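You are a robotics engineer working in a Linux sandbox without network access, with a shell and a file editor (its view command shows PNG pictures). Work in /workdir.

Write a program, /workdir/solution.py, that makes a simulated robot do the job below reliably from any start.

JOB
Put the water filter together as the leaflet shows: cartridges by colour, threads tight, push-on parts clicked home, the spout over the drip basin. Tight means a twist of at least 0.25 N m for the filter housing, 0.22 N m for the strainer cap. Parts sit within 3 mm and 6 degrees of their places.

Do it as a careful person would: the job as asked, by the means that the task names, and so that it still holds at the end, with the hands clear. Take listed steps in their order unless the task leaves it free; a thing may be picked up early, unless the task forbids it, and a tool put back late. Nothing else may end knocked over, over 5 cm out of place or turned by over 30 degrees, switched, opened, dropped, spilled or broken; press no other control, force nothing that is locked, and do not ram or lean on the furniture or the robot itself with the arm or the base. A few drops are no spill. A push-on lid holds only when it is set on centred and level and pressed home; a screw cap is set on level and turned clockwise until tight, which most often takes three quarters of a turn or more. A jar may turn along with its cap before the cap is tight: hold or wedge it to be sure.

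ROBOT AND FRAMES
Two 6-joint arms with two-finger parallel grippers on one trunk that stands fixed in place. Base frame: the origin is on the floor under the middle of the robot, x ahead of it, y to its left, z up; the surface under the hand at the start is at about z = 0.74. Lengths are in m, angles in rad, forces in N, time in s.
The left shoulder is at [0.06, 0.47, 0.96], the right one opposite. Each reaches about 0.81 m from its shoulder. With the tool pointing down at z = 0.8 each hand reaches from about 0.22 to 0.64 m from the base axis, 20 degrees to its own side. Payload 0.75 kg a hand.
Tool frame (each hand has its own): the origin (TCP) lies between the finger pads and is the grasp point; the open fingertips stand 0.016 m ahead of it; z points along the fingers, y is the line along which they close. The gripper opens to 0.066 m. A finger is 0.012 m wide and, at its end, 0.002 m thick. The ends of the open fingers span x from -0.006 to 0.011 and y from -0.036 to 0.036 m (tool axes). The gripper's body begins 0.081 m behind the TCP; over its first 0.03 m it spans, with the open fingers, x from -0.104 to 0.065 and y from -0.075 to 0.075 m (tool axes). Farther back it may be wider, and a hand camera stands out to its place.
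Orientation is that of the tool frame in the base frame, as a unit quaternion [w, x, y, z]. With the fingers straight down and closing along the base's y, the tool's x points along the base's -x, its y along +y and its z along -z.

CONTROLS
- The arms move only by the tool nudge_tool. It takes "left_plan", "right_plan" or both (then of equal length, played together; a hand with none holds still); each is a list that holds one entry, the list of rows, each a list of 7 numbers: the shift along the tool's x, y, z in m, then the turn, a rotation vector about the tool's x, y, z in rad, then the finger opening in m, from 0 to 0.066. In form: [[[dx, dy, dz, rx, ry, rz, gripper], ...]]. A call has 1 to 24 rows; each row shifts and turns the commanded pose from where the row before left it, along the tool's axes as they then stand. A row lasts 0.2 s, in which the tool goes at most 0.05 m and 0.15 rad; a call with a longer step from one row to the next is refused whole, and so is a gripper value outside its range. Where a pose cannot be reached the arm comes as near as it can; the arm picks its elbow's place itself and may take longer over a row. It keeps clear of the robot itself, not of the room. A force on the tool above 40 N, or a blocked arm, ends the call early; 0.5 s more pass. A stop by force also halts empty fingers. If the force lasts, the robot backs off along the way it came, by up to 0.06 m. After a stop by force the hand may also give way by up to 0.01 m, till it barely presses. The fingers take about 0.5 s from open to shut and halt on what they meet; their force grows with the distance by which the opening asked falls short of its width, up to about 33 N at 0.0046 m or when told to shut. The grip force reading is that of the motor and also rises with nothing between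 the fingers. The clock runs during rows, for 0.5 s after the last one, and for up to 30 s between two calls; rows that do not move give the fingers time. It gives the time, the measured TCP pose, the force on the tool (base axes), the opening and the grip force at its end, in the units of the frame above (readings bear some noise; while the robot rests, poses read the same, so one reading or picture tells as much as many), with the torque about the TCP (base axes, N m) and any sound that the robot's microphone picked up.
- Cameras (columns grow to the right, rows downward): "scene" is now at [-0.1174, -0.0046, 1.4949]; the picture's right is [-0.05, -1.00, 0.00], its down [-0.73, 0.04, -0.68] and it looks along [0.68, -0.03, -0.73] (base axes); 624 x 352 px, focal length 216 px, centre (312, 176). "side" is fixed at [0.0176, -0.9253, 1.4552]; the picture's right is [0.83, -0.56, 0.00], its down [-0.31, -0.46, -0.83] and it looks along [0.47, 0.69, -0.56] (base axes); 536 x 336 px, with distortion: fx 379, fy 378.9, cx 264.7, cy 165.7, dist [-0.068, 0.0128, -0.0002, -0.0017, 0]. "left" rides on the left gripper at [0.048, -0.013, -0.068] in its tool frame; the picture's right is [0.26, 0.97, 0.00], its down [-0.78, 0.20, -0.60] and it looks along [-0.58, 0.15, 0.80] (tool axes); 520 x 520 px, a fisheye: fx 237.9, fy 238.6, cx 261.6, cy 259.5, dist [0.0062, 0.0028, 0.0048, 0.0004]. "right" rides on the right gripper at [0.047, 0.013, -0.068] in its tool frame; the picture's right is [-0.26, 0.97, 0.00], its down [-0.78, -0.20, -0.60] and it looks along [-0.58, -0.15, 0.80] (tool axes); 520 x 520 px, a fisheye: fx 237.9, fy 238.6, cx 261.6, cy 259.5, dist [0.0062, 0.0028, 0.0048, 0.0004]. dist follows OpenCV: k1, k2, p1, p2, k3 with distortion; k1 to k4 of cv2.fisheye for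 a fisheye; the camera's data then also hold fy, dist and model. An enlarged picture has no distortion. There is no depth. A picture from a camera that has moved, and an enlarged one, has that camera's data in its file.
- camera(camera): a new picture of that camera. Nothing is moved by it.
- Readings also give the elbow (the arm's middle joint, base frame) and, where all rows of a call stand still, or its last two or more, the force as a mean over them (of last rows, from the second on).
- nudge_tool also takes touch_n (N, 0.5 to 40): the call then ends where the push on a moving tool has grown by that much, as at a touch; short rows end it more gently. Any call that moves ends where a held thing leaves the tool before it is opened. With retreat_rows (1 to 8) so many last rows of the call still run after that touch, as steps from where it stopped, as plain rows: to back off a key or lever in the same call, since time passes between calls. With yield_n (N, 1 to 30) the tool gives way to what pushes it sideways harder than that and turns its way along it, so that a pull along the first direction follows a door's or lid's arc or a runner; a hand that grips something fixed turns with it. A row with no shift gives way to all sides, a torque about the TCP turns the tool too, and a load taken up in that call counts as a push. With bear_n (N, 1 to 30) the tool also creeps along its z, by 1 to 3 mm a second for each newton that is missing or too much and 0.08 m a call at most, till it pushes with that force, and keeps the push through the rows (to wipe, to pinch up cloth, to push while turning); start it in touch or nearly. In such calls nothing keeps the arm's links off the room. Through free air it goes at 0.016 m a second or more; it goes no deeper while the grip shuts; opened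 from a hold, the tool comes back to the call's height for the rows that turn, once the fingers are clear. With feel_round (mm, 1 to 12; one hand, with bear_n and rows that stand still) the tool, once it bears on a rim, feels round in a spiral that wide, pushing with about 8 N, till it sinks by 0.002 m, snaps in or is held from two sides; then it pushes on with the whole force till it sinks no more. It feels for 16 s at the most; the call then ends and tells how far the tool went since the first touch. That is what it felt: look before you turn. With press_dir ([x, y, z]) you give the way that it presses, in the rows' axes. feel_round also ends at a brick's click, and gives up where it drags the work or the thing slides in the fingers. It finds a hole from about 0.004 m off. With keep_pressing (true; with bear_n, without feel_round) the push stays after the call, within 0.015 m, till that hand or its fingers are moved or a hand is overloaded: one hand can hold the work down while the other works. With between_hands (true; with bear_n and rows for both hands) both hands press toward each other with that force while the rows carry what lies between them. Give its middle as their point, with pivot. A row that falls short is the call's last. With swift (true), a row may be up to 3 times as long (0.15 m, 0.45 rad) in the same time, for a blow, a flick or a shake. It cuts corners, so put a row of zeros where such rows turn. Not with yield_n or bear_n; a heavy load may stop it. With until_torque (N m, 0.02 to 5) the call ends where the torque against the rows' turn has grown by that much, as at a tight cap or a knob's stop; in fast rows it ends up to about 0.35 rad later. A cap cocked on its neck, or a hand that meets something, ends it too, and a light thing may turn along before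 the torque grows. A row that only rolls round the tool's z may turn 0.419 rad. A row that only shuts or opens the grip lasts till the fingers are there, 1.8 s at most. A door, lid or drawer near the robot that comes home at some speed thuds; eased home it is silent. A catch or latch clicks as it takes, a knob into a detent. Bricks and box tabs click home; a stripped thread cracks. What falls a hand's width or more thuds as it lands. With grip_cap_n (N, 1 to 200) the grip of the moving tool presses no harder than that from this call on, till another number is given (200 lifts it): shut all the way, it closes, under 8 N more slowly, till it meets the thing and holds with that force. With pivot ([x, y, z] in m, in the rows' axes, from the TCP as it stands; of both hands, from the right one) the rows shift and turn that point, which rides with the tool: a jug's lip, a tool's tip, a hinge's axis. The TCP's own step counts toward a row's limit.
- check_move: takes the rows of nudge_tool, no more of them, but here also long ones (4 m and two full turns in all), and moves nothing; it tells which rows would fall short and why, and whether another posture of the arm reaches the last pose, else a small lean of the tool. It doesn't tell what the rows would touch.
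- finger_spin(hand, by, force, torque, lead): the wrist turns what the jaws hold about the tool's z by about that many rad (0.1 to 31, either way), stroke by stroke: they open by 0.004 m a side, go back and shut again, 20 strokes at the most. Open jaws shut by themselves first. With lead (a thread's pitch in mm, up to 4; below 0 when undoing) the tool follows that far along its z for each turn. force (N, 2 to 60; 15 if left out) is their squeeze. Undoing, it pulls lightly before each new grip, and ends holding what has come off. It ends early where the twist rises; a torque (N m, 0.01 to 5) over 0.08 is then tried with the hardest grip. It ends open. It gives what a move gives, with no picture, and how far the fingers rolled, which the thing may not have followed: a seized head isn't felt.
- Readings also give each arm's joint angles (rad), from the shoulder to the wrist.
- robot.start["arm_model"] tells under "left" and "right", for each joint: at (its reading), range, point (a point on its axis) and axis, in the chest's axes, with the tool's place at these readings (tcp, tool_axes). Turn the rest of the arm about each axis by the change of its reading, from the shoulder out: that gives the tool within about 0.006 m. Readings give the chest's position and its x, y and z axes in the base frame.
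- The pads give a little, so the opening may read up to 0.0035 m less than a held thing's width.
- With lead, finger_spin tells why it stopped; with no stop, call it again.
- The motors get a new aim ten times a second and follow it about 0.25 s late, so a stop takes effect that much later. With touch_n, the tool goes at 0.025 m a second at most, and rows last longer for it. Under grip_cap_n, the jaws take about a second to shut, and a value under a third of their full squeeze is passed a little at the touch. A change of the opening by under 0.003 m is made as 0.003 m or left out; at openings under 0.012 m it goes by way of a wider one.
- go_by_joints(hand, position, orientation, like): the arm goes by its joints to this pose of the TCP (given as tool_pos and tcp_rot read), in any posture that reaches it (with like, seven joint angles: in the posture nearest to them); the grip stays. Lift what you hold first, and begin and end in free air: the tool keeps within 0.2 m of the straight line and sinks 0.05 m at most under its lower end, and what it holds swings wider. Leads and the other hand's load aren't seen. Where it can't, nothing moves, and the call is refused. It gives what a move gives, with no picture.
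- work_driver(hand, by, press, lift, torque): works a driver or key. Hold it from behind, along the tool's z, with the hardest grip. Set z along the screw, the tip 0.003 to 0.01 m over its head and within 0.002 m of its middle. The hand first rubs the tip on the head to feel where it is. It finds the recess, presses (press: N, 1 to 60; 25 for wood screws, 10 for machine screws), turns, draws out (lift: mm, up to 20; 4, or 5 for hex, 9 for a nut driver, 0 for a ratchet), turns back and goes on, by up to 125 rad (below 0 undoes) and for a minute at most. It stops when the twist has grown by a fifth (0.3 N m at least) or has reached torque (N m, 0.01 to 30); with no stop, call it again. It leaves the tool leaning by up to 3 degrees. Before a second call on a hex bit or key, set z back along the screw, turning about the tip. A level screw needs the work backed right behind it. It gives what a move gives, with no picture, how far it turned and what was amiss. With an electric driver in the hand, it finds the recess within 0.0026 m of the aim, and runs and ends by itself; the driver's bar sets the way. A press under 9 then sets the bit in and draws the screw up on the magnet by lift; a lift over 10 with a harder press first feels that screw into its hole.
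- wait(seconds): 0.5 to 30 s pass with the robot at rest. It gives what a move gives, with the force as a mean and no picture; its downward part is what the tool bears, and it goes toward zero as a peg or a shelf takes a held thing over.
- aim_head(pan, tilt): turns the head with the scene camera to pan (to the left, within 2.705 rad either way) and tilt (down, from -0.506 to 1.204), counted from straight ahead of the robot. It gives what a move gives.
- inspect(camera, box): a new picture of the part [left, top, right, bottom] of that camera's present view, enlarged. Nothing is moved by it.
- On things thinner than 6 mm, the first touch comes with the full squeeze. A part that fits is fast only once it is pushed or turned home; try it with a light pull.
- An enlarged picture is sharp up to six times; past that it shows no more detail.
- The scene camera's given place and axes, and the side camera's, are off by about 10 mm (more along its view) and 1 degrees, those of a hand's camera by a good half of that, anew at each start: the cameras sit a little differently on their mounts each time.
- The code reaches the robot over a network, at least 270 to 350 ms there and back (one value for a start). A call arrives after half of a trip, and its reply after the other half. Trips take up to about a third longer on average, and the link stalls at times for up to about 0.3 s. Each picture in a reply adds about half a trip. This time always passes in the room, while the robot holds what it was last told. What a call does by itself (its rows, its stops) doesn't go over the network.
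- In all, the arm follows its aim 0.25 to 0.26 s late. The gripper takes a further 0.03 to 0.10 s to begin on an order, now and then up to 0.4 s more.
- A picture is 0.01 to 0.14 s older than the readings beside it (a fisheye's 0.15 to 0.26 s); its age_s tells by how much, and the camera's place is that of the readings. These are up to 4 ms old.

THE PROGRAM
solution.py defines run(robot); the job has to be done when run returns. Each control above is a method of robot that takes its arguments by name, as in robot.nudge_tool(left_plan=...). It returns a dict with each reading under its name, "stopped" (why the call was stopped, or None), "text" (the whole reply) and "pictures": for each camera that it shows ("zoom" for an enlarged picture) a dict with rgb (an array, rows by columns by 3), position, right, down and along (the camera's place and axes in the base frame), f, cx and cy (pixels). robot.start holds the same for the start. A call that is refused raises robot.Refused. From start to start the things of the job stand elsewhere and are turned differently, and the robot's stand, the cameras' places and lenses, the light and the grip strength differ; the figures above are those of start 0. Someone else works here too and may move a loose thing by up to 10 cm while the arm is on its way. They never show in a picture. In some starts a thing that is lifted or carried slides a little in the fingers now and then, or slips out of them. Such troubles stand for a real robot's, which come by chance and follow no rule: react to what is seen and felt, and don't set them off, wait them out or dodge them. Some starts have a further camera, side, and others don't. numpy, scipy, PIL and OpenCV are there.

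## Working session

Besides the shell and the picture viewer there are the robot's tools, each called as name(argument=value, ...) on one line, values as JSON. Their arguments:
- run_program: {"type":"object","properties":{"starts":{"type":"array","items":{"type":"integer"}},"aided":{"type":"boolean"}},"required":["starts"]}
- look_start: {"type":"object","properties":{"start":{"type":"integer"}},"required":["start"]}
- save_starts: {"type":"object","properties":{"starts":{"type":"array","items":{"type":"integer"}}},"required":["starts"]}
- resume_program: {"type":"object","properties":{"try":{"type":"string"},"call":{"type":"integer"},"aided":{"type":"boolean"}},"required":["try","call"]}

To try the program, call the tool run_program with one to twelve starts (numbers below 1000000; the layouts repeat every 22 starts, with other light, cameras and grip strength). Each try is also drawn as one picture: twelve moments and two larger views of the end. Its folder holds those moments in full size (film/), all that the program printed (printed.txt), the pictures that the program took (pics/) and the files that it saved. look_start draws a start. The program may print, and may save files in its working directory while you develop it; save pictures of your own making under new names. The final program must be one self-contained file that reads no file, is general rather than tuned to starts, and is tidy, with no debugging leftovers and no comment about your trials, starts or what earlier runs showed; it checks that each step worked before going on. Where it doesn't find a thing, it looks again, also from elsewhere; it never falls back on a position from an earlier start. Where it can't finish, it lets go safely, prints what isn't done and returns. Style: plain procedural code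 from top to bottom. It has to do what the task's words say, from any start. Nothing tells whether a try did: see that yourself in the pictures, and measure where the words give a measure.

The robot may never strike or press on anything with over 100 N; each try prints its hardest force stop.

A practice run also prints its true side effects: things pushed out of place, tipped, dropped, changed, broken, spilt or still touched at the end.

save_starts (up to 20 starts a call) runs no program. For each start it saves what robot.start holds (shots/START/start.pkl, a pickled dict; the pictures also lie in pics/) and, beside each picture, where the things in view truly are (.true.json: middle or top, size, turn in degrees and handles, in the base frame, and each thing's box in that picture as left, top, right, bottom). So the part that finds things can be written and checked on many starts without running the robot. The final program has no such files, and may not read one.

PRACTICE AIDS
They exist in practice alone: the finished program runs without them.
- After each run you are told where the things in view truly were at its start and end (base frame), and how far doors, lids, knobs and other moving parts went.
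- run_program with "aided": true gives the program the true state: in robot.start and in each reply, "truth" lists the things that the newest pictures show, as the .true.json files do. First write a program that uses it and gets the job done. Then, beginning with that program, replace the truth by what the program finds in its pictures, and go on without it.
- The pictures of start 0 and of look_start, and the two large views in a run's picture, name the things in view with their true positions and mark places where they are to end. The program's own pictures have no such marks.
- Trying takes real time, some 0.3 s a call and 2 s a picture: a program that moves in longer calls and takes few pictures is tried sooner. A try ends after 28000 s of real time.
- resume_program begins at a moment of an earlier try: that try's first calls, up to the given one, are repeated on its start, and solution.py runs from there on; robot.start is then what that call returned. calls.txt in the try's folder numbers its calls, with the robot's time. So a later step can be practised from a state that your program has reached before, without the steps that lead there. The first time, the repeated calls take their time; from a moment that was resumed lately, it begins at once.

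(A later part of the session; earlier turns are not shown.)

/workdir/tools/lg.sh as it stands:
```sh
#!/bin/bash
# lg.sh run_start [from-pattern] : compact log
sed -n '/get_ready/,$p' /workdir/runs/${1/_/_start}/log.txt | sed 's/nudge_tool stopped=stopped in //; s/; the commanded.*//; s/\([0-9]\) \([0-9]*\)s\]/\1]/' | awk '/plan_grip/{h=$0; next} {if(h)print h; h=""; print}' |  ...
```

```bash
cd /workdir && cp solution.py exp/sol_027.py && tar czf /tmp/src_027.tgz src && cp /tmp/src_027.tgz . && for s in 137 140 141; do echo == $s; tools/lg.sh 027_$s 200 | grep -vE "mount_part.*True|seated True|take True|widest_swing|pressing_pose|push 4|put_down" | awk '/ lower /{split($0,a," "); if (a[5]+0<3.0 && a[4]=="c3") next} {print}' | grep -vE "plan_grip.*via None" | cut -c1-150; done
```

```text
== 137
[51] get_ready True =====
[51] plan_grip ring (488 -377 758) right w58 0/52 via (330 -0 742) c8.1
[76] locate True (329 0 742) -> (336 -5 742)
[101] plan_grip ring (488 -299 757) right w58 1/27 via (330 -90 742) c9.0
[148] lower 22/-3 c3 3.6 of 15 (0.7 2.0 24.2)(-0.1 1.1 19.7)(2.3 -0.2 3.6) true 559 79 782 t11 y-47
[179] shift_part False elbow (763 519 751)t96 -> (763 519 751)t96
[194] locate True (738 531 751)t96 -> (726 533 751)t96
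[194] draw elbow left 29/3 w48 (-38 14) (763 519 751)t96 true 750 524 750 t96 y130 -> (726 533 751)t96 true 715 534 750 t96 y130
[277] lower 45/-22 c6 0.3 of 2 (-1.3 3.7 15.0)(-0.8 -0.0 9.6)(-0.7 1.0 0.3) 
[289] stroke Traceback (most recent call last):
  File "solution.py", line 2370, in g
    try: line = after(r, *a, **kw)
                ~~~~~^^^^^^^^^^^^^
  File "solution.py", line 2445, in _
    DEV.setdefault('strokes', []).append('%d%s:%d' % (r[0] / DEG, '!' * r[1], 100 * c[hand + '_torque'][2]))
                                                                  ~~~~^~~~~~
TypeError: can't multiply sequence by non-int of type 'numpy.bool'

[294] stroke Traceback (most recent call last):
  File "solution.py", line 2370, in g
    try: line = after(r, *a, **kw)
                ~~~~~^^^^^^^^^^^^^
  File "solution.py", line 2445, in _
    DEV.setdefault('strokes', []).append('%d%s:%d' % (r[0] / DEG, '!' * r[1], 100 * c[hand + '_torque'][2]))
                                                                  ~~~~^~~~~~
TypeError: can't multiply sequence by non-int of type 'numpy.bool'

[299] stroke Traceback (most recent call last):
  File "solution.py", line 2370, in g
    try: line = after(r, *a, **kw)
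                ~~~~~^^^^^^^^^^^^^
  File "solution.py", line 2445, in _
    DEV.setdefault('strokes', []).append('%d%s:%d' % (r[0] / DEG, '!' * r[1], 100 * c[hand + '_torque'][2]))
                                                                  ~~~~^~~~~~
TypeError: can't multiply sequence by non-int of type 'numpy.bool'

[304] stroke Traceback (most recent call last):
  File "solution.py", line 2370, in g
    try: line = after(r, *a, **kw)
                ~~~~~^^^^^^^^^^^^^
  File "solution.py", line 2445, in _
    DEV.setdefault('strokes', []).append('%d%s:%d' % (r[0] / DEG, '!' * r[1], 100 * c[hand + '_torque'][2]))
                                                                  ~~~~^~~~~~
TypeError: can't multiply sequence by non-int of type 'numpy.bool'

[309] stroke Traceback (most recent call last):
  File "solution.py", line 2370, in g
    try: line = after(r, *a, **kw)
                ~~~~~^^^^^^^^^^^^^
  File "solution.py", line 2445, in _
    DEV.setdefault('strokes', []).append('%d%s:%d' % (r[0] / DEG, '!' * r[1], 100 * c[hand + '_torque'][2]))
                                                                  ~~~~^~~~~~
TypeError: can't multiply sequence by non-int of type 'numpy.bool'

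[314] stroke Traceback (most recent call last):
  File "solution.py", line 2370, in g
    try: line = after(r, *a, **kw)
                ~~~~~^^^^^^^^^^^^^
  File "solution.py", line 2445, in _
    DEV.setdefault('strokes', []).append('%d%s:%d' % (r[0] / DEG, '!' * r[1], 100 * c[hand + '_torque'][2]))
                                                                  ~~~~^~~~~~
TypeError: can't multiply sequence by non-int of type 'numpy.bool'

[319] stroke Traceback (most recent call last):
  File "solution.py", line 2370, in g
    try: line = after(r, *a, **kw)
                ~~~~~^^^^^^^^^^^^^
  File "solution.py", line 2445, in _
    DEV.setdefault('strokes', []).append('%d%s:%d' % (r[0] / DEG, '!' * r[1], 100 * c[hand + '_torque'][2]))
                                                                  ~~~~^~~~~~
TypeError: can't multiply sequence by non-int of type 'numpy.bool'

[324] stroke Traceback (most recent call last):
  File "solution.py", line 2370, in g
    try: line = after(r, *a, **kw)
                ~~~~~^^^^^^^^^^^^^
  File "solution.py", line 2445, in _
    DEV.setdefault('strokes', []).append('%d%s:%d' % (r[0] / DEG, '!' * r[1], 100 * c[hand + '_torque'][2]))
                                                                  ~~~~^~~~~~
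TypeError: can't multiply sequence by non-int of type 'numpy.bool'

[329] stroke Traceback (most recent call last):
  File "solution.py", line 2370, in g
    try: line = after(r, *a, **kw)
                ~~~~~^^^^^^^^^^^^^
  File "solution.py", line 2445, in _
    DEV.setdefault('strokes', []).append('%d%s:%d' % (r[0] / DEG, '!' * r[1], 100 * c[hand + '_torque'][2]))
                                                                  ~~~~^~~~~~
TypeError: can't multiply sequence by non-int of type 'numpy.bool'

[340] screwed_down 8.8 after 2!:-40 base (0.3 2.7) 0.2 true 559 81 843 t0 y124
[368] stroke Traceback (most recent call last):
  File "solution.py", line 2370, in g
    try: line = after(r, *a, **kw)
                ~~~~~^^^^^^^^^^^^^
  File "solution.py", line 2445, in _
    DEV.setdefault('strokes', []).append('%d%s:%d' % (r[0] / DEG, '!' * r[1], 100 * c[hand + '_torque'][2]))
                                                                  ~~~~^~~~~~
TypeError: can't multiply sequence by non-int of type 'numpy.bool'

[373] stroke Traceback (most recent call last):
  File "solution.py", line 2370, in g
    try: line = after(r, *a, **kw)
                ~~~~~^^^^^^^^^^^^^
  File "solution.py", line 2445, in _
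    DEV.setdefault('strokes', []).append('%d%s:%d' % (r[0] / DEG, '!' * r[1], 100 * c[hand + '_torque'][2]))
                                                                  ~~~~^~~~~~
TypeError: can't multiply sequence by non-int of type 'numpy.bool'

[378] stroke Traceback (most recent call last):
  File "solution.py", line 2370, in g
    try: line = after(r, *a, **kw)
                ~~~~~^^^^^^^^^^^^^
  File "solution.py", line 2445, in _
    DEV.setdefault('strokes', []).append('%d%s:%d' % (r[0] / DEG, '!' * r[1], 100 * c[hand + '_torque'][2]))
                                                                  ~~~~^~~~~~
TypeError: can't multiply sequence by non-int of type 'numpy.bool'

[383] stroke Traceback (most recent call last):
  File "solution.py", line 2370, in g
    try: line = after(r, *a, **kw)
                ~~~~~^^^^^^^^^^^^^
  File "solution.py", line 2445, in _
    DEV.setdefault('strokes', []).append('%d%s:%d' % (r[0] / DEG, '!' * r[1], 100 * c[hand + '_torque'][2]))
                                                                  ~~~~^~~~~~
TypeError: can't multiply sequence by non-int of type 'numpy.bool'

[388] stroke Traceback (most recent call last):
  File "solution.py", line 2370, in g
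    try: line = after(r, *a, **kw)
                ~~~~~^^^^^^^^^^^^^
  File "solution.py", line 2445, in _
    DEV.setdefault('strokes', []).append('%d%s:%d' % (r[0] / DEG, '!' * r[1], 100 * c[hand + '_torque'][2]))
                                                                  ~~~~^~~~~~
TypeError: can't multiply sequence by non-int of type 'numpy.bool'

[393] stroke Traceback (most recent call last):
  File "solution.py", line 2370, in g
    try: line = after(r, *a, **kw)
                ~~~~~^^^^^^^^^^^^^
  File "solution.py", line 2445, in _
    DEV.setdefault('strokes', []).append('%d%s:%d' % (r[0] / DEG, '!' * r[1], 100 * c[hand + '_torque'][2]))
                                                                  ~~~~^~~~~~
TypeError: can't multiply sequence by non-int of type 'numpy.bool'

[398] stroke Traceback (most recent call last):
  File "solution.py", line 2370, in g
    try: line = after(r, *a, **kw)
                ~~~~~^^^^^^^^^^^^^
  File "solution.py", line 2445, in _
    DEV.setdefault('strokes', []).append('%d%s:%d' % (r[0] / DEG, '!' * r[1], 100 * c[hand + '_torque'][2]))
                                                                  ~~~~^~~~~~
TypeError: can't multiply sequence by non-int of type 'numpy.bool'

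[415] screwed_down 8.0 after 98!:-24 7!:-17 base (0.4 3.4) -0.1 true 560 166 843 t0 y66
[443] lower 44/-6 c6 1.6 of 2 (-2.5 3.1 17.2)(-3.6 -0.3 6.6)(-2.1 0.4 1.6) 
[454] stroke Traceback (most recent call last):
  File "solution.py", line 2370, in g
    try: line = after(r, *a, **kw)
                ~~~~~^^^^^^^^^^^^^
  File "solution.py", line 2445, in _
    DEV.setdefault('strokes', []).append('%d%s:%d' % (r[0] / DEG, '!' * r[1], 100 * c[hand + '_torque'][2]))
                                                                  ~~~~^~~~~~
TypeError: can't multiply sequence by non-int of type 'numpy.bool'

[459] stroke Traceback (most recent call last):
  File "solution.py", line 2370, in g
    try: line = after(r, *a, **kw)
                ~~~~~^^^^^^^^^^^^^
  File "solution.py", line 2445, in _
    DEV.setdefault('strokes', []).append('%d%s:%d' % (r[0] / DEG, '!' * r[1], 100 * c[hand + '_torque'][2]))
                                                                  ~~~~^~~~~~
TypeError: can't multiply sequence by non-int of type 'numpy.bool'

[464] stroke Traceback (most recent call last):
  File "solution.py", line 2370, in g
    try: line = after(r, *a, **kw)
                ~~~~~^^^^^^^^^^^^^
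  File "solution.py", line 2445, in _
    DEV.setdefault('strokes', []).append('%d%s:%d' % (r[0] / DEG, '!' * r[1], 100 * c[hand + '_torque'][2]))
                                                                  ~~~~^~~~~~
TypeError: can't multiply sequence by non-int of type 'numpy.bool'

[469] stroke Traceback (most recent call last):
  File "solution.py", line 2370, in g
    try: line = after(r, *a, **kw)
                ~~~~~^^^^^^^^^^^^^
  File "solution.py", line 2445, in _
    DEV.setdefault('strokes', []).append('%d%s:%d' % (r[0] / DEG, '!' * r[1], 100 * c[hand + '_torque'][2]))
                                                                  ~~~~^~~~~~
TypeError: can't multiply sequence by non-int of type 'numpy.bool'

[474] stroke Traceback (most recent call last):
  File "solution.py", line 2370, in g
    try: line = after(r, *a, **kw)
                ~~~~~^^^^^^^^^^^^^
  File "solution.py", line 2445, in _
    DEV.setdefault('strokes', []).append('%d%s:%d' % (r[0] / DEG, '!' * r[1], 100 * c[hand + '_torque'][2]))
                                                                  ~~~~^~~~~~
TypeError: can't multiply sequence by non-int of type 'numpy.bool'

[479] stroke Traceback (most recent call last):
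  File "solution.py", line 2370, in g
    try: line = after(r, *a, **kw)
                ~~~~~^^^^^^^^^^^^^
  File "solution.py", line 2445, in _
    DEV.setdefault('strokes', []).append('%d%s:%d' % (r[0] / DEG, '!' * r[1], 100 * c[hand + '_torque'][2]))
                                                                  ~~~~^~~~~~
TypeError: can't multiply sequence by non-int of type 'numpy.bool'

[484] stroke Traceback (most recent call last):
  File "solution.py", line 2370, in g
    try: line = after(r, *a, **kw)
                ~~~~~^^^^^^^^^^^^^
  File "solution.py", line 2445, in _
    DEV.setdefault('strokes', []).append('%d%s:%d' % (r[0] / DEG, '!' * r[1], 100 * c[hand + '_torque'][2]))
                                                                  ~~~~^~~~~~
TypeError: can't multiply sequence by non-int of type 'numpy.bool'

[489] stroke Traceback (most recent call last):
  File "solution.py", line 2370, in g
    try: line = after(r, *a, **kw)
                ~~~~~^^^^^^^^^^^^^
  File "solution.py", line 2445, in _
    DEV.setdefault('strokes', []).append('%d%s:%d' % (r[0] / DEG, '!' * r[1], 100 * c[hand + '_torque'][2]))
                                                                  ~~~~^~~~~~
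TypeError: can't multiply sequence by non-int of type 'numpy.bool'

[494] stroke Traceback (most recent call last):
  File "solution.py", line 2370, in g
    try: line = after(r, *a, **kw)
                ~~~~~^^^^^^^^^^^^^
  File "solution.py", line 2445, in _
    DEV.setdefault('strokes', []).append('%d%s:%d' % (r[0] / DEG, '!' * r[1], 100 * c[hand + '_torque'][2]))
                                                                  ~~~~^~~~~~
TypeError: can't multiply sequence by non-int of type 'numpy.bool'

[499] stroke Traceback (most recent call last):
  File "solution.py", line 2370, in g
    try: line = after(r, *a, **kw)
                ~~~~~^^^^^^^^^^^^^
  File "solution.py", line 2445, in _
    DEV.setdefault('strokes', []).append('%d%s:%d' % (r[0] / DEG, '!' * r[1], 100 * c[hand + '_torque'][2]))
                                                                  ~~~~^~~~~~
TypeError: can't multiply sequence by non-int of type 'numpy.bool'

[504] stroke Traceback (most recent call last):
  File "solution.py", line 2370, in g
    try: line = after(r, *a, **kw)
                ~~~~~^^^^^^^^^^^^^
  File "solution.py", line 2445, in _
    DEV.setdefault('strokes', []).append('%d%s:%d' % (r[0] / DEG, '!' * r[1], 100 * c[hand + '_torque'][2]))
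                                                                  ~~~~^~~~~~
TypeError: can't multiply sequence by non-int of type 'numpy.bool'

[509] stroke Traceback (most recent call last):
  File "solution.py", line 2370, in g
    try: line = after(r, *a, **kw)
                ~~~~~^^^^^^^^^^^^^
  File "solution.py", line 2445, in _
    DEV.setdefault('strokes', []).append('%d%s:%d' % (r[0] / DEG, '!' * r[1], 100 * c[hand + '_torque'][2]))
                                                                  ~~~~^~~~~~
TypeError: can't multiply sequence by non-int of type 'numpy.bool'

[514] stroke Traceback (most recent call last):
  File "solution.py", line 2370, in g
    try: line = after(r, *a, **kw)
                ~~~~~^^^^^^^^^^^^^
  File "solution.py", line 2445, in _
    DEV.setdefault('strokes', []).append('%d%s:%d' % (r[0] / DEG, '!' * r[1], 100 * c[hand + '_torque'][2]))
                                                                  ~~~~^~~~~~
TypeError: can't multiply sequence by non-int of type 'numpy.bool'

[525] stroke Traceback (most recent call last):
  File "solution.py", line 2370, in g
    try: line = after(r, *a, **kw)
                ~~~~~^^^^^^^^^^^^^
  File "solution.py", line 2445, in _
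    DEV.setdefault('strokes', []).append('%d%s:%d' % (r[0] / DEG, '!' * r[1], 100 * c[hand + '_torque'][2]))
                                                                  ~~~~^~~~~~
TypeError: can't multiply sequence by non-int of type 'numpy.bool'

[530] screwed_down 7.9 after 44!:-45 base (1.7 -0.2) 0.3 true 560 -5 843 t0 y125
[548] lower 0/81 c6 0.2 of 22 (-1.7 2.4 35.6)(-1.5 -0.0 28.4)(1.4 -1.1 0.2) 
[573] lower 15/11 c6 0.4 of 7 (0.3 3.5 20.5)(-0.7 -0.4 15.0)(1.1 0.5 0.4) 
[585] stroke Traceback (most recent call last):
  File "solution.py", line 2370, in g
    try: line = after(r, *a, **kw)
                ~~~~~^^^^^^^^^^^^^
  File "solution.py", line 2445, in _
    DEV.setdefault('strokes', []).append('%d%s:%d' % (r[0] / DEG, '!' * r[1], 100 * c[hand + '_torque'][2]))
                                                                  ~~~~^~~~~~
TypeError: can't multiply sequence by non-int of type 'numpy.bool'
< truncated lines 296-912 >
...raceback (most recent call last):
  File "solution.py", line 2370, in g
    try: line = after(r, *a, **kw)
                ~~~~~^^^^^^^^^^^^^
  File "solution.py", line 2445, in _
    DEV.setdefault('strokes', []).append('%d%s:%d' % (r[0] / DEG, '!' * r[1], 100 * c[hand + '_torque'][2]))
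                                                                  ~~~~^~~~~~
TypeError: can't multiply sequence by non-int of type 'numpy.bool'

[434] stroke Traceback (most recent call last):
  File "solution.py", line 2370, in g
    try: line = after(r, *a, **kw)
                ~~~~~^^^^^^^^^^^^^
  File "solution.py", line 2445, in _
    DEV.setdefault('strokes', []).append('%d%s:%d' % (r[0] / DEG, '!' * r[1], 100 * c[hand + '_torque'][2]))
                                                                  ~~~~^~~~~~
TypeError: can't multiply sequence by non-int of type 'numpy.bool'

[439] stroke Traceback (most recent call last):
  File "solution.py", line 2370, in g
    try: line = after(r, *a, **kw)
                ~~~~~^^^^^^^^^^^^^
  File "solution.py", line 2445, in _
    DEV.setdefault('strokes', []).append('%d%s:%d' % (r[0] / DEG, '!' * r[1], 100 * c[hand + '_torque'][2]))
                                                                  ~~~~^~~~~~
TypeError: can't multiply sequence by non-int of type 'numpy.bool'

[444] stroke Traceback (most recent call last):
  File "solution.py", line 2370, in g
    try: line = after(r, *a, **kw)
                ~~~~~^^^^^^^^^^^^^
  File "solution.py", line 2445, in _
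    DEV.setdefault('strokes', []).append('%d%s:%d' % (r[0] / DEG, '!' * r[1], 100 * c[hand + '_torque'][2]))
                                                                  ~~~~^~~~~~
TypeError: can't multiply sequence by non-int of type 'numpy.bool'

[449] stroke Traceback (most recent call last):
  File "solution.py", line 2370, in g
    try: line = after(r, *a, **kw)
                ~~~~~^^^^^^^^^^^^^
  File "solution.py", line 2445, in _
    DEV.setdefault('strokes', []).append('%d%s:%d' % (r[0] / DEG, '!' * r[1], 100 * c[hand + '_torque'][2]))
                                                                  ~~~~^~~~~~
TypeError: can't multiply sequence by non-int of type 'numpy.bool'

[454] stroke Traceback (most recent call last):
  File "solution.py", line 2370, in g
    try: line = after(r, *a, **kw)
                ~~~~~^^^^^^^^^^^^^
  File "solution.py", line 2445, in _
    DEV.setdefault('strokes', []).append('%d%s:%d' % (r[0] / DEG, '!' * r[1], 100 * c[hand + '_torque'][2]))
                                                                  ~~~~^~~~~~
TypeError: can't multiply sequence by non-int of type 'numpy.bool'

[459] stroke Traceback (most recent call last):
  File "solution.py", line 2370, in g
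    try: line = after(r, *a, **kw)
                ~~~~~^^^^^^^^^^^^^
  File "solution.py", line 2445, in _
    DEV.setdefault('strokes', []).append('%d%s:%d' % (r[0] / DEG, '!' * r[1], 100 * c[hand + '_torque'][2]))
                                                                  ~~~~^~~~~~
TypeError: can't multiply sequence by non-int of type 'numpy.bool'

[464] stroke Traceback (most recent call last):
  File "solution.py", line 2370, in g
    try: line = after(r, *a, **kw)
                ~~~~~^^^^^^^^^^^^^
  File "solution.py", line 2445, in _
    DEV.setdefault('strokes', []).append('%d%s:%d' % (r[0] / DEG, '!' * r[1], 100 * c[hand + '_torque'][2]))
                                                                  ~~~~^~~~~~
TypeError: can't multiply sequence by non-int of type 'numpy.bool'

[481] screwed_down 8.4 after 63!:-39 3!:-57 base (0.9 2.6) -0.3 true 562 115 843 t0 y158
[481] plan_grip housing (728 316 768)t90 left w38 30/-11 via (300 30 769)t90 c14.4 6s
[494] see_grip (-0.0 -0.9 2.5)(-0.0 -0.2 -0.5)
[510] locate True (299 29 769)t90 -> (288 28 771)t89
[538] stroke Traceback (most recent call last):
  File "solution.py", line 2370, in g
    try: line = after(r, *a, **kw)
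                ~~~~~^^^^^^^^^^^^^
  File "solution.py", line 2445, in _
    DEV.setdefault('strokes', []).append('%d%s:%d' % (r[0] / DEG, '!' * r[1], 100 * c[hand + '_torque'][2]))
                                                                  ~~~~^~~~~~
TypeError: can't multiply sequence by non-int of type 'numpy.bool'

[543] stroke Traceback (most recent call last):
  File "solution.py", line 2370, in g
    try: line = after(r, *a, **kw)
                ~~~~~^^^^^^^^^^^^^
  File "solution.py", line 2445, in _
    DEV.setdefault('strokes', []).append('%d%s:%d' % (r[0] / DEG, '!' * r[1], 100 * c[hand + '_torque'][2]))
                                                                  ~~~~^~~~~~
TypeError: can't multiply sequence by non-int of type 'numpy.bool'

[548] stroke Traceback (most recent call last):
  File "solution.py", line 2370, in g
    try: line = after(r, *a, **kw)
                ~~~~~^^^^^^^^^^^^^
  File "solution.py", line 2445, in _
    DEV.setdefault('strokes', []).append('%d%s:%d' % (r[0] / DEG, '!' * r[1], 100 * c[hand + '_torque'][2]))
                                                                  ~~~~^~~~~~
TypeError: can't multiply sequence by non-int of type 'numpy.bool'

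[553] stroke Traceback (most recent call last):
  File "solution.py", line 2370, in g
    try: line = after(r, *a, **kw)
                ~~~~~^^^^^^^^^^^^^
  File "solution.py", line 2445, in _
    DEV.setdefault('strokes', []).append('%d%s:%d' % (r[0] / DEG, '!' * r[1], 100 * c[hand + '_torque'][2]))
                                                                  ~~~~^~~~~~
TypeError: can't multiply sequence by non-int of type 'numpy.bool'

[558] stroke Traceback (most recent call last):
  File "solution.py", line 2370, in g
    try: line = after(r, *a, **kw)
                ~~~~~^^^^^^^^^^^^^
  File "solution.py", line 2445, in _
    DEV.setdefault('strokes', []).append('%d%s:%d' % (r[0] / DEG, '!' * r[1], 100 * c[hand + '_torque'][2]))
                                                                  ~~~~^~~~~~
TypeError: can't multiply sequence by non-int of type 'numpy.bool'

[563] stroke Traceback (most recent call last):
  File "solution.py", line 2370, in g
    try: line = after(r, *a, **kw)
                ~~~~~^^^^^^^^^^^^^
  File "solution.py", line 2445, in _
    DEV.setdefault('strokes', []).append('%d%s:%d' % (r[0] / DEG, '!' * r[1], 100 * c[hand + '_torque'][2]))
                                                                  ~~~~^~~~~~
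TypeError: can't multiply sequence by non-int of type 'numpy.bool'

[568] stroke Traceback (most recent call last):
  File "solution.py", line 2370, in g
    try: line = after(r, *a, **kw)
                ~~~~~^^^^^^^^^^^^^
  File "solution.py", line 2445, in _
    DEV.setdefault('strokes', []).append('%d%s:%d' % (r[0] / DEG, '!' * r[1], 100 * c[hand + '_torque'][2]))
                                                                  ~~~~^~~~~~
TypeError: can't multiply sequence by non-int of type 'numpy.bool'

[573] stroke Traceback (most recent call last):
  File "solution.py", line 2370, in g
    try: line = after(r, *a, **kw)
                ~~~~~^^^^^^^^^^^^^
  File "solution.py", line 2445, in _
    DEV.setdefault('strokes', []).append('%d%s:%d' % (r[0] / DEG, '!' * r[1], 100 * c[hand + '_torque'][2]))
                                                                  ~~~~^~~~~~
TypeError: can't multiply sequence by non-int of type 'numpy.bool'

[578] stroke Traceback (most recent call last):
  File "solution.py", line 2370, in g
    try: line = after(r, *a, **kw)
                ~~~~~^^^^^^^^^^^^^
  File "solution.py", line 2445, in _
    DEV.setdefault('strokes', []).append('%d%s:%d' % (r[0] / DEG, '!' * r[1], 100 * c[hand + '_torque'][2]))
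                                                                  ~~~~^~~~~~
TypeError: can't multiply sequence by non-int of type 'numpy.bool'

[583] stroke Traceback (most recent call last):
  File "solution.py", line 2370, in g
    try: line = after(r, *a, **kw)
                ~~~~~^^^^^^^^^^^^^
  File "solution.py", line 2445, in _
    DEV.setdefault('strokes', []).append('%d%s:%d' % (r[0] / DEG, '!' * r[1], 100 * c[hand + '_torque'][2]))
                                                                  ~~~~^~~~~~
TypeError: can't multiply sequence by non-int of type 'numpy.bool'

[600] screwed_down 8.9 after 49!:-47 3!:-7 base (1.7 1.7) -0.3 true 561 -55 843 t0 y-83
[638] lower 15/14 c3 6.5 of 7 (-0.0 4.2 25.2)(-1.4 -1.4 15.2)(0.8 -1.1 6.5) true 475 55 809 t0 y-148
[648] lower 15/14 c7 0.5 of 7 (-1.1 2.3 22.7)(-0.9 0.9 14.1)(0.8 -0.1 0.5) 
[662] stroke Traceback (most recent call last):
  File "solution.py", line 2370, in g
    try: line = after(r, *a, **kw)
                ~~~~~^^^^^^^^^^^^^
  File "solution.py", line 2445, in _
    DEV.setdefault('strokes', []).append('%d%s:%d' % (r[0] / DEG, '!' * r[1], 100 * c[hand + '_torque'][2]))
                                                                  ~~~~^~~~~~
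TypeError: can't multiply sequence by non-int of type 'numpy.bool'

[667] stroke Traceback (most recent call last):
  File "solution.py", line 2370, in g
    try: line = after(r, *a, **kw)
                ~~~~~^^^^^^^^^^^^^
  File "solution.py", line 2445, in _
    DEV.setdefault('strokes', []).append('%d%s:%d' % (r[0] / DEG, '!' * r[1], 100 * c[hand + '_torque'][2]))
                                                                  ~~~~^~~~~~
TypeError: can't multiply sequence by non-int of type 'numpy.bool'

[672] stroke Traceback (most recent call last):
  File "solution.py", line 2370, in g
    try: line = after(r, *a, **kw)
                ~~~~~^^^^^^^^^^^^^
  File "solution.py", line 2445, in _
    DEV.setdefault('strokes', []).append('%d%s:%d' % (r[0] / DEG, '!' * r[1], 100 * c[hand + '_torque'][2]))
                                                                  ~~~~^~~~~~
TypeError: can't multiply sequence by non-int of type 'numpy.bool'

[677] stroke Traceback (most recent call last):
  File "solution.py", line 2370, in g
    try: line = after(r, *a, **kw)
                ~~~~~^^^^^^^^^^^^^
  File "solution.py", line 2445, in _
    DEV.setdefault('strokes', []).append('%d%s:%d' % (r[0] / DEG, '!' * r[1], 100 * c[hand + '_torque'][2]))
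                                                                  ~~~~^~~~~~
TypeError: can't multiply sequence by non-int of type 'numpy.bool'

[682] stroke Traceback (most recent call last):
  File "solution.py", line 2370, in g
    try: line = after(r, *a, **kw)
                ~~~~~^^^^^^^^^^^^^
  File "solution.py", line 2445, in _
    DEV.setdefault('strokes', []).append('%d%s:%d' % (r[0] / DEG, '!' * r[1], 100 * c[hand + '_torque'][2]))
                                                                  ~~~~^~~~~~
TypeError: can't multiply sequence by non-int of type 'numpy.bool'

[687] stroke Traceback (most recent call last):
  File "solution.py", line 2370, in g
    try: line = after(r, *a, **kw)
                ~~~~~^^^^^^^^^^^^^
  File "solution.py", line 2445, in _
    DEV.setdefault('strokes', []).append('%d%s:%d' % (r[0] / DEG, '!' * r[1], 100 * c[hand + '_torque'][2]))
                                                                  ~~~~^~~~~~
TypeError: can't multiply sequence by non-int of type 'numpy.bool'

[692] stroke Traceback (most recent call last):
  File "solution.py", line 2370, in g
    try: line = after(r, *a, **kw)
                ~~~~~^^^^^^^^^^^^^
  File "solution.py", line 2445, in _
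    DEV.setdefault('strokes', []).append('%d%s:%d' % (r[0] / DEG, '!' * r[1], 100 * c[hand + '_torque'][2]))
                                                                  ~~~~^~~~~~
TypeError: can't multiply sequence by non-int of type 'numpy.bool'

[697] stroke Traceback (most recent call last):
  File "solution.py", line 2370, in g
    try: line = after(r, *a, **kw)
                ~~~~~^^^^^^^^^^^^^
  File "solution.py", line 2445, in _
    DEV.setdefault('strokes', []).append('%d%s:%d' % (r[0] / DEG, '!' * r[1], 100 * c[hand + '_torque'][2]))
                                                                  ~~~~^~~~~~
TypeError: can't multiply sequence by non-int of type 'numpy.bool'

[702] stroke Traceback (most recent call last):
  File "solution.py", line 2370, in g
    try: line = after(r, *a, **kw)
                ~~~~~^^^^^^^^^^^^^
  File "solution.py", line 2445, in _
    DEV.setdefault('strokes', []).append('%d%s:%d' % (r[0] / DEG, '!' * r[1], 100 * c[hand + '_torque'][2]))
                                                                  ~~~~^~~~~~
TypeError: can't multiply sequence by non-int of type 'numpy.bool'

[707] stroke Traceback (most recent call last):
  File "solution.py", line 2370, in g
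    try: line = after(r, *a, **kw)
                ~~~~~^^^^^^^^^^^^^
  File "solution.py", line 2445, in _
    DEV.setdefault('strokes', []).append('%d%s:%d' % (r[0] / DEG, '!' * r[1], 100 * c[hand + '_torque'][2]))
                                                                  ~~~~^~~~~~
TypeError: can't multiply sequence by non-int of type 'numpy.bool'

[712] stroke Traceback (most recent call last):
  File "solution.py", line 2370, in g
    try: line = after(r, *a, **kw)
                ~~~~~^^^^^^^^^^^^^
  File "solution.py", line 2445, in _
    DEV.setdefault('strokes', []).append('%d%s:%d' % (r[0] / DEG, '!' * r[1], 100 * c[hand + '_torque'][2]))
                                                                  ~~~~^~~~~~
TypeError: can't multiply sequence by non-int of type 'numpy.bool'

[729] screwed_down 6.2 after 35!:-30 6!:-52 base (2.2 1.0) -0.3 true 476 55 797 t0 y-166
[752] lower 14/6 c6 0.2 of 13 (-0.4 2.3 28.0)(-1.5 0.2 18.8)(1.4 0.2 0.2) 
   [764] nudge_tool  heard=snap 
[765] push 20 F (-2 -2 19) moved (0.0 -0.6 -1.3)
[767] press_home True true 476 -55 785 t0 y9
[767] plan_grip elbow (500 291 751)t95 left w30 43/-30 via (300 -60 758) c14.9 6s
[782] see_grip (2.7 0.2 2.7)(-2.0 1.0 -2.8)
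[809] lower 23/-50 c6 12.8 of 15 (-0.2 3.0 28.3)(-0.8 -0.5 22.0)(0.8 -0.3 12.8) true 476 139 806 t0 y-90
[815] lower 23/-50 c4 12.7 of 15 (0.9 2.8 30.6)(0.4 0.5 23.8)(1.8 0.1 12.7) true 477 140 806 t0 y-91
[821] lower 23/-50 c4 12.8 of 15 (-1.4 3.6 31.0)(-2.2 0.3 21.6)(0.3 0.0 12.8) true 477 139 807 t1 y-91
[831] lower 24/-50 c7 -0.7 of 15 (-0.8 3.1 29.6)(-2.0 0.3 21.2)(0.5 -0.3 -0.7) 
   [842] nudge_tool  heard=snap 
[843] push 20 F (-2 2 23) moved (-0.6 0.9 -1.2)
[845] press_home True true 477 140 792 t0 y-91
[883] lower 0/149 c6 8.9 of 9 (0.3 3.3 24.3)(0.1 0.2 17.4)(2.5 0.0 8.9) true 493 -148 804 t0 y90
[892] lower 0/138 c7 8.0 of 9 (-0.8 2.7 24.0)(-1.7 0.1 15.5)(1.7 0.2 8.0) true 491 -149 804 t1 y89
[899] lower 0/110 c4 -0.1 of 9 (-1.1 3.6 26.0)(-1.5 0.1 17.4)(1.9 -0.7 -0.1) 
[924] lower 45/-31 c6 0.4 of 19 (0.0 3.4 33.4)(-0.2 -0.2 27.1)(1.3 -1.2 0.4) 
   [952] nudge_tool  heard=snap 
[953] push 20 F (4 1 21) moved (-0.6 -1.1 -2.3)
[955] press_home True true 540 -150 855 t0 y-91
end [957] 2123s cpu 266
```

```bash
cd /workdir && sed -i "s/'!' \* r\[1\]/'!' * bool(r[1])/" exp/trace.py && cat > tools/odd.py <<'E'
import sys,re
# odd.py RUN start...: per start, only what deviated from a smooth step
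for s in sys.argv[2:]:
    L=open('/workdir/runs/%s_start%s/log.txt'%(sys.argv[1],s)).read().split('\n'); out=[]; tries={}; kind=None; n=0; crash=0
    for l in L:
        m=re.match(r'\s*\[(\d+)(?: \d+s)?\] (\S+) ?(.*)',l)
        if l.startswith('end'): out.append(l); continue
        if not m: continue
        c,f,r=m.groups()
        if 'Traceback' in r: continue
        if f=='plan_grip':
            kind=r.split()[0]
            if 'NONE' in r: out.append('%s NOPLAN %s'%(c,r))
        elif f=='lower': n+=1
        elif f=='mount_part':
            tries.setdefault(r.split()[0],[]).append(n); n=0
            if 'False' in r: out.append(c+' FAILED '+r)
        elif f=='screwed_down':
            w=r.split(' base')[0].split(); st=w[2:]
            if float(w[0])<5 or len(st)<2 or '!' not in st[-1] or '!' not in st[-2] or any('!' in x for x in st[:-2]): out.append('%s screw %s'%(c,r[:150]))
        elif f in('seated','press_home','take','locate','shift_part'):
            if r.startswith('False') or f=='shift_part': out.append('%s %s %s %s'%(c,kind if f!='shift_part' else '',f,r[:80]))
        elif f=='push':
            if int(r.split()[0])>20: out.append('%s %s push %s'%(c,kind,r[:40]))
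        elif f=='see_grip':
            v=[abs(float(x)) for x in re.findall(r'-?\d+\.\d',r)]
            if max(v[:3])>5 or max(v[3:])>8: out.append('%s %s slid %s'%(c,kind,r))
        elif f=='nudge_tool':
            if 'heard=snap' not in r or 'stopped' in r: out.append('%s %s %s'%(c,kind,r[:70]))
        elif f in('draw','still_held','slide','line_up','find_again','see_base','screw_tight','go_by_joints'): out.append('%s %s %s %s'%(c,kind,f,r[:110]))
        elif f in('widest_swing','pressing_pose') and 'NONE' in r: out.append('%s %s NONE'%(c,f))
    print('==',s,' '.join(k[:4]+':'+','.join(map(str,v)) for k,v in tries.items() if max(v)>1 or min(v)<1)); print('\n'.join(' '+o for o in out[-45:]))
E
python3 tools/odd.py 027 137 140 141 144 145 147 | cut -c1-150 | head -90
```

```text
== 137 grid:3
 179  shift_part False elbow (763 519 751)t96 -> (763 519 751)t96
 194 ring draw elbow left 29/3 w48 (-38 14) (763 519 751)t96 true 750 524 750 t96 y130 -> (726 533 751)t96 true 715 534 750 t
 340 screw 8.8 after 2!:-40 base (0.3 2.7) 0.2 true 559 81 843 t0 y124
 530 screw 7.9 after 44!:-45 base (1.7 -0.2) 0.3 true 560 -5 843 t0 y125
 end [905] 1899s cpu 219
== 140 ring:1,0,1 sedi:2 knob:2 elbo:2 basi:2 grid:3
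 119 ring line_up NONE
 120 ring stopped=stopped in row 4 (right hand): the held thing left the tool; t
 121 ring slide HELD BACK (1.0 0.5 2.1)
 122 ring still_held LOST
 131 ring find_again ring (565 43 776)
 145 ring stopped=stopped in row 7 (right hand): the held thing left the tool; t
 146 ring slide HELD BACK (1.0 -0.5 0.4)
 147 ring still_held LOST
 147 ring take False gap 65.7 true 376 -453 759 t0 y-112
 155 ring find_again ring (390 -443 755)
 272 housing locate False (652 493 768)t89 -> (690 416 768)t89
 272 housing take False gap 65.5 true 557 404 769 t90 y-61
 781 elbow slid (-1.7 0.3 -0.1)(-4.5 0.3 -10.5)
 834 basin see_base HIDDEN
 end [954] 1993s cpu 259
== 141 cap:2 elbo:4 grid:3
 end [957] 2123s cpu 266
== 144 knob:3 spou:3
 end [855] 1755s cpu 233
== 145 ring:1,2,2 carb:3 knob:4
 180 ring seated False (2.4 1.9 8.9) t19.1 turn -71 true 561 -103 785 t19 y-18
 183 ring seated False (2.5 2.0 8.9) t18.8 turn -71 true 561 -103 785 t19 y-18
 195 ring slide HELD BACK (-7.0 -4.7 -37.9)
 196 ring stopped=stopped in row 4 (right hand): the held thing left the tool; t
 198 ring still_held LOST
 206 ring find_again ring (554 -107 774)
 238  shift_part True membrane (675 41 784) -> (266 -153 784)
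 247 ring find_again housing (681 429 768)t89
 682 cap locate False (484 425 754) -> (538 434 753)
 682 cap take False gap 65.8 true 541 431 754 t0 y-140
 841 NOPLAN elbow (746 -279 751)t96 NONE
 841 elbow draw elbow NONE (746 -279 751)t96 true 667 323 750 t96 y117 -> (746 -279 751)t96 true 667 323 750 t96 y117
 854 elbow slid (2.9 -1.6 8.1)(1.4 10.1 0.8)
 866  shift_part True spout (663 -225 754) -> (358 2 754)t93
 870 elbow locate False (746 -279 751)t96 -> (746 -283 751)t95
 870 elbow take False gap 65.8 true 667 323 750 t96 y117
 870 NOPLAN elbow (746 -283 751)t95 NONE
 883 elbow locate False (728 -267 751)t95 -> None
 883 elbow draw elbow right 45/-15 w48 (-31 26) (746 -283 751)t95 true 667 323 750 t96 y117 -> None true 667 323 750 t96 y117
 891 elbow find_again elbow (664 328 751)t96
 end [1079] 2274s cpu 308
== 147 knob:3 elbo:2 grid:2
 107 ring stopped=stopped in row 7 (right hand): the held thing left the tool; t
 108 ring slide HELD BACK (-0.3 -0.3 -0.8)
 109 ring still_held LOST
 109 ring take False gap 66.0 true 488 -300 759 t0 y-94
 117 ring find_again ring (493 -303 754)
 231 membrane line_up NONE
 772 elbow slid (-0.6 0.1 -0.0)(-4.6 0.1 -9.7)
 782 elbow slid (1.4 -0.5 -1.4)(-0.1 11.1 -0.5)
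 850 grid slid (3.2 0.1 8.4)(1.1 -7.2 -4.2)
 864 grid slid (-7.0 -1.1 0.6)(0.8 2.0 1.1)
 870 grid stopped=stopped in row 5 (right hand): the held thing left the tool; t
 872 grid still_held LOST
 880 grid find_again grid (490 -148 799)
 end [930] 2030s cpu 274
```

```bash
cd /workdir && ls runs/027_start145/film | head -20; python3 -c "
from PIL import Image
im=Image.open('runs/027_start145/film.png'); print(im.size)"; cat src/f_find.py
```

```text
00_0s.png
01_72s.png
02_153s.png
03_220s.png
04_349s.png
05_498s.png
06_792s.png
07_1088s.png
08_1358s.png
09_1587s.png
10_1959s.png
11_2274s.png
(1280, 1000)
# ---------------------------------------------------------------- finding things by their colours

CLASSES = [name for name in COLOURS if name != "unknown"]


def colour_space(rgb):
    logs = np.log(np.float32(rgb) + 6)
    return np.stack([logs.mean(-1), logs[..., 0] - logs[..., 1], logs[..., 1] - logs[..., 2]], -1)


def balanced(view):
    """A view with its exposure and colour cast set right by the table, or by the white plate where no table shows."""
    pixels = view["image"][view["usable"] > 0][::7]
    tones = colour_space(pixels)
    brown = pixels[(abs(tones[:, 1] - 0.33) < 0.2) & (abs(tones[:, 2] - 0.33) < 0.2)]
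    if len(brown) > 0.08 * len(pixels):
        gain = COLOURS["table"] / np.median(brown, 0)
    else:
        gain = COLOURS["white"] / np.percentile(pixels, 80, 0)
    return dict(view, image=np.float32(view["image"] * gain))


def classify(view):
    """Adds to a balanced view how well each pixel fits each class of colour."""
    tones = colour_space(view["image"])
    fits = []
    for name in CLASSES:
        off = tones - colour_space(COLOURS[name])
        leeway = 0.08 + 0.0014 * np.ptp(COLOURS[name]) + 100 / np.max(COLOURS[name]) ** 2
        fits.append(np.exp(-0.5 * (off[..., 0] / np.where(off[..., 0] > 0, 0.25, 0.4)) ** 2
                           - 0.5 * (off[..., 1] ** 2 + off[..., 2] ** 2) / leeway ** 2))
    fits = np.nan_to_num(np.stack(fits, -1))
    view["fits"] = fits / (fits.max(-1, keepdims=True) + 0.01)
    view["fits"][..., CLASSES.index("chrome")] = 1 - view["fits"][..., CLASSES.index("table")]
    return view


def classes_of(solids):
    return np.array([CLASSES.index(s["colour"]) if s["colour"] in CLASSES else -1 for s in solids] + [-1])


def template(solids, eye, size=26):
    """Points on the visible faces of solids and just beside them: place, class, sign and weight."""
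    centre = np.mean([s["T"][:3, 3] for s in solids], 0)
    R = turn_onto(UP, unit(centre - eye))
    corners = (outline(solids, eye)[0] - eye) @ R
    corners = np.clip(corners[:, :2] / np.maximum(corners[:, 2:], 1e-4), -1.5, 1.5)
    low, high = corners.min(0), corners.max(0)
    pitch = max(np.sqrt(np.prod(high - low)), 0.1 * (high - low).max(), 1e-3) / size
    grid = np.stack(np.meshgrid(*[np.arange(a - 2 * pitch, b + 2.5 * pitch, pitch) for a, b in zip(low, high)], [1.0]), -1)[:, :, 0]
    rays = unit(grid.reshape(-1, 3)) @ R.T
    depth, index, _ = cast(solids, eye, rays)
    away, (rows, columns) = distance_transform_edt((index < 0).reshape(grid.shape[:2]), return_indices=True)
    away, nearest = away.ravel(), (rows * grid.shape[1] + columns).ravel()
    kinds = classes_of(solids)[index[nearest]]
    keep = (kinds >= 0) & ((away == 0) | (abs(away - 2) < 0.5))
    kinds, inside = kinds[keep], away[keep] == 0
    weight = np.where(inside, np.bincount(kinds, inside)[kinds].clip(1) ** -0.5, 1.0)
    weight = np.where(inside, 0.65 * weight / (weight[inside].sum() + 1e-9), 0.35 / max((~inside).sum(), 1))
    return eye + rays[keep] * depth[nearest][keep, None], kinds, inside, weight


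def class_fits(view, points, kinds):
    """How well a view fits these classes at these points, and whether it shows the points."""
    pixels = np.rint(project(view, points)).astype(int)
    columns, rows = pixels[..., 0].clip(0, view["usable"].shape[1] - 1), pixels[..., 1].clip(0, view["usable"].shape[0] - 1)
    return view["fits"][rows, columns, kinds], view["usable"][rows, columns] > 0


def agreement(view, pattern, shifts):
    """How well a template fits a view, from 0 to 1, at each of some shifts."""
    points, kinds, inside, weight = pattern
    fits, shown = class_fits(view, points + shifts[:, None], kinds)
    return np.where(shown, np.where(inside, fits, 1 - fits), np.where(inside, 0.4, 0.8)) @ weight / weight.sum()


def colour_match(view, solids, others):
    """How well the colours of solids fit a view where others leave them in sight, and how much of them only they explain."""
    eye = view["T"][:3, 3]
    points, kinds, inside, weight = template(solids, eye)
    if not inside.any():
        return 0.0, 0.0
    depth, index, _ = cast(others, eye, unit(points - eye))
    fits, shown = class_fits(view, points, kinds)
    shown &= depth > np.linalg.norm(points - eye, axis=1) - 0.012
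    behind = classes_of(others)[index]
    explained = class_fits(view, points, behind)[0] * (behind >= 0)
    match = np.average(np.where(inside, fits, np.maximum(1 - fits, explained)), weights=weight * shown * (inside | (behind >= 0)) + 1e-9)
    return match, np.average(fits * shown * (1 - explained), weights=weight * inside)


def grid_of(xs, ys):
    return np.stack(np.meshgrid(xs, ys, [0.0]), -1).reshape(-1, 3)


def search(view, solids, ways, places, cell_size=0.16):
    """Tries solids in each of some poses at each of some places; gives the best fits, as score and pose, the best first."""
    found = []
    cells = np.floor(places[:, :2] / cell_size) @ [1, 100]
    for cell in np.unique(cells):
        middle = places[cells == cell].mean(0)
        shifts = places[cells == cell] - middle
        for T in ways:
            pattern = template(moved(shifted(T, middle), solids), view["T"][:3, 3])
            if not pattern[2].any():
                continue
            few = np.searchsorted(np.cumsum(pattern[3]), (np.arange(24) + 0.5) / 24 * pattern[3].sum())
            likely = shifts[np.argsort(-agreement(view, [column[few] for column in pattern[:3]] + [np.ones(24)], shifts))[:20]]
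            scores = agreement(view, pattern, likely)
            found.append((scores.max(), shifted(T, middle + likely[scores.argmax()])))
    return sorted(found, key=lambda option: -option[0])


def verify(view, solids, T, others, tilt=0.01, expected=True):
    """Lays solids that are about at T on a view's edges. Returns how convincing that is, from 0 to about 1, and their pose.

    Chrome has faint edges and takes on the colours round it, so where it is expected its outline is enough.
    """
    chrome = solids[0]["colour"] == "chrome"
    tilt, size = max(tilt, 0.03 * chrome), max(bulk(solid) for solid in solids)
    reach = int(np.clip((0.008 + 0.1 * size) * view["f"][0] / np.linalg.norm((T - view["T"])[:3, 3]), 6, 32))
    freedom = np.diag([0.004, 0.004, 0.0012 + 0.03 * tilt, tilt, tilt, 0.12])
    motion, share, count, _ = fit([view], moved(T, solids), others, T[:3, 3], freedom, reach)
    match, telling = colour_match(view, moved(motion @ T, solids), others)
    edges = min((share / 0.52) ** 2 if chrome else share / 0.75, 1.1) * min(count / 12, 1)
    colours = np.clip(2 * match - (0.5 if chrome else 0.8), 0, 1.1) * min(telling / 0.3, 1)
    return edges * max(colours, 0.7 * (chrome and expected)), motion @ T


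def unexplained(view, known):
    """A view with those pixels left out of use that show known solids."""
    usable = view["usable"].copy()
    for solid, kind in zip(known, classes_of(known)):
        points = outline([solid], view["T"][:3, 3])[0]
        points = points[in_view(view, points)]
        if len(points) > 8 and solid["colour"] not in ("table", "wood"):
            hull = cv2.convexHull(np.int32(project(view, points)))
            x, y, width, height = cv2.boundingRect(hull)
            window = np.s_[y:y + height, x:x + width]
            covered = cv2.fillConvexPoly(np.zeros_like(usable[window]), hull - [x, y], 1) > 0
            usable[window][covered & ((kind < 0) | (view["fits"][window][..., kind] > 0.3))] = 0
    return dict(view, usable=usable)


def spot(view, solids, ways, places, others, tilt=0.01):
    """Where solids most convincingly are, of some poses at some places: how convincing it is, and their pose."""
    found, tried = [(0.0, None)], []
    for score, T in search(unexplained(view, others), solids, ways, places):
        if len(tried) == 8 or score < 0.55:
            break
        if sum(np.linalg.norm((T - other)[:3, 3]) < 0.025 for other in tried) < 4:
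            tried.append(T)
            found.append(verify(view, solids, T, others, tilt, False))
    return max(found, key=lambda option: option[0])
```

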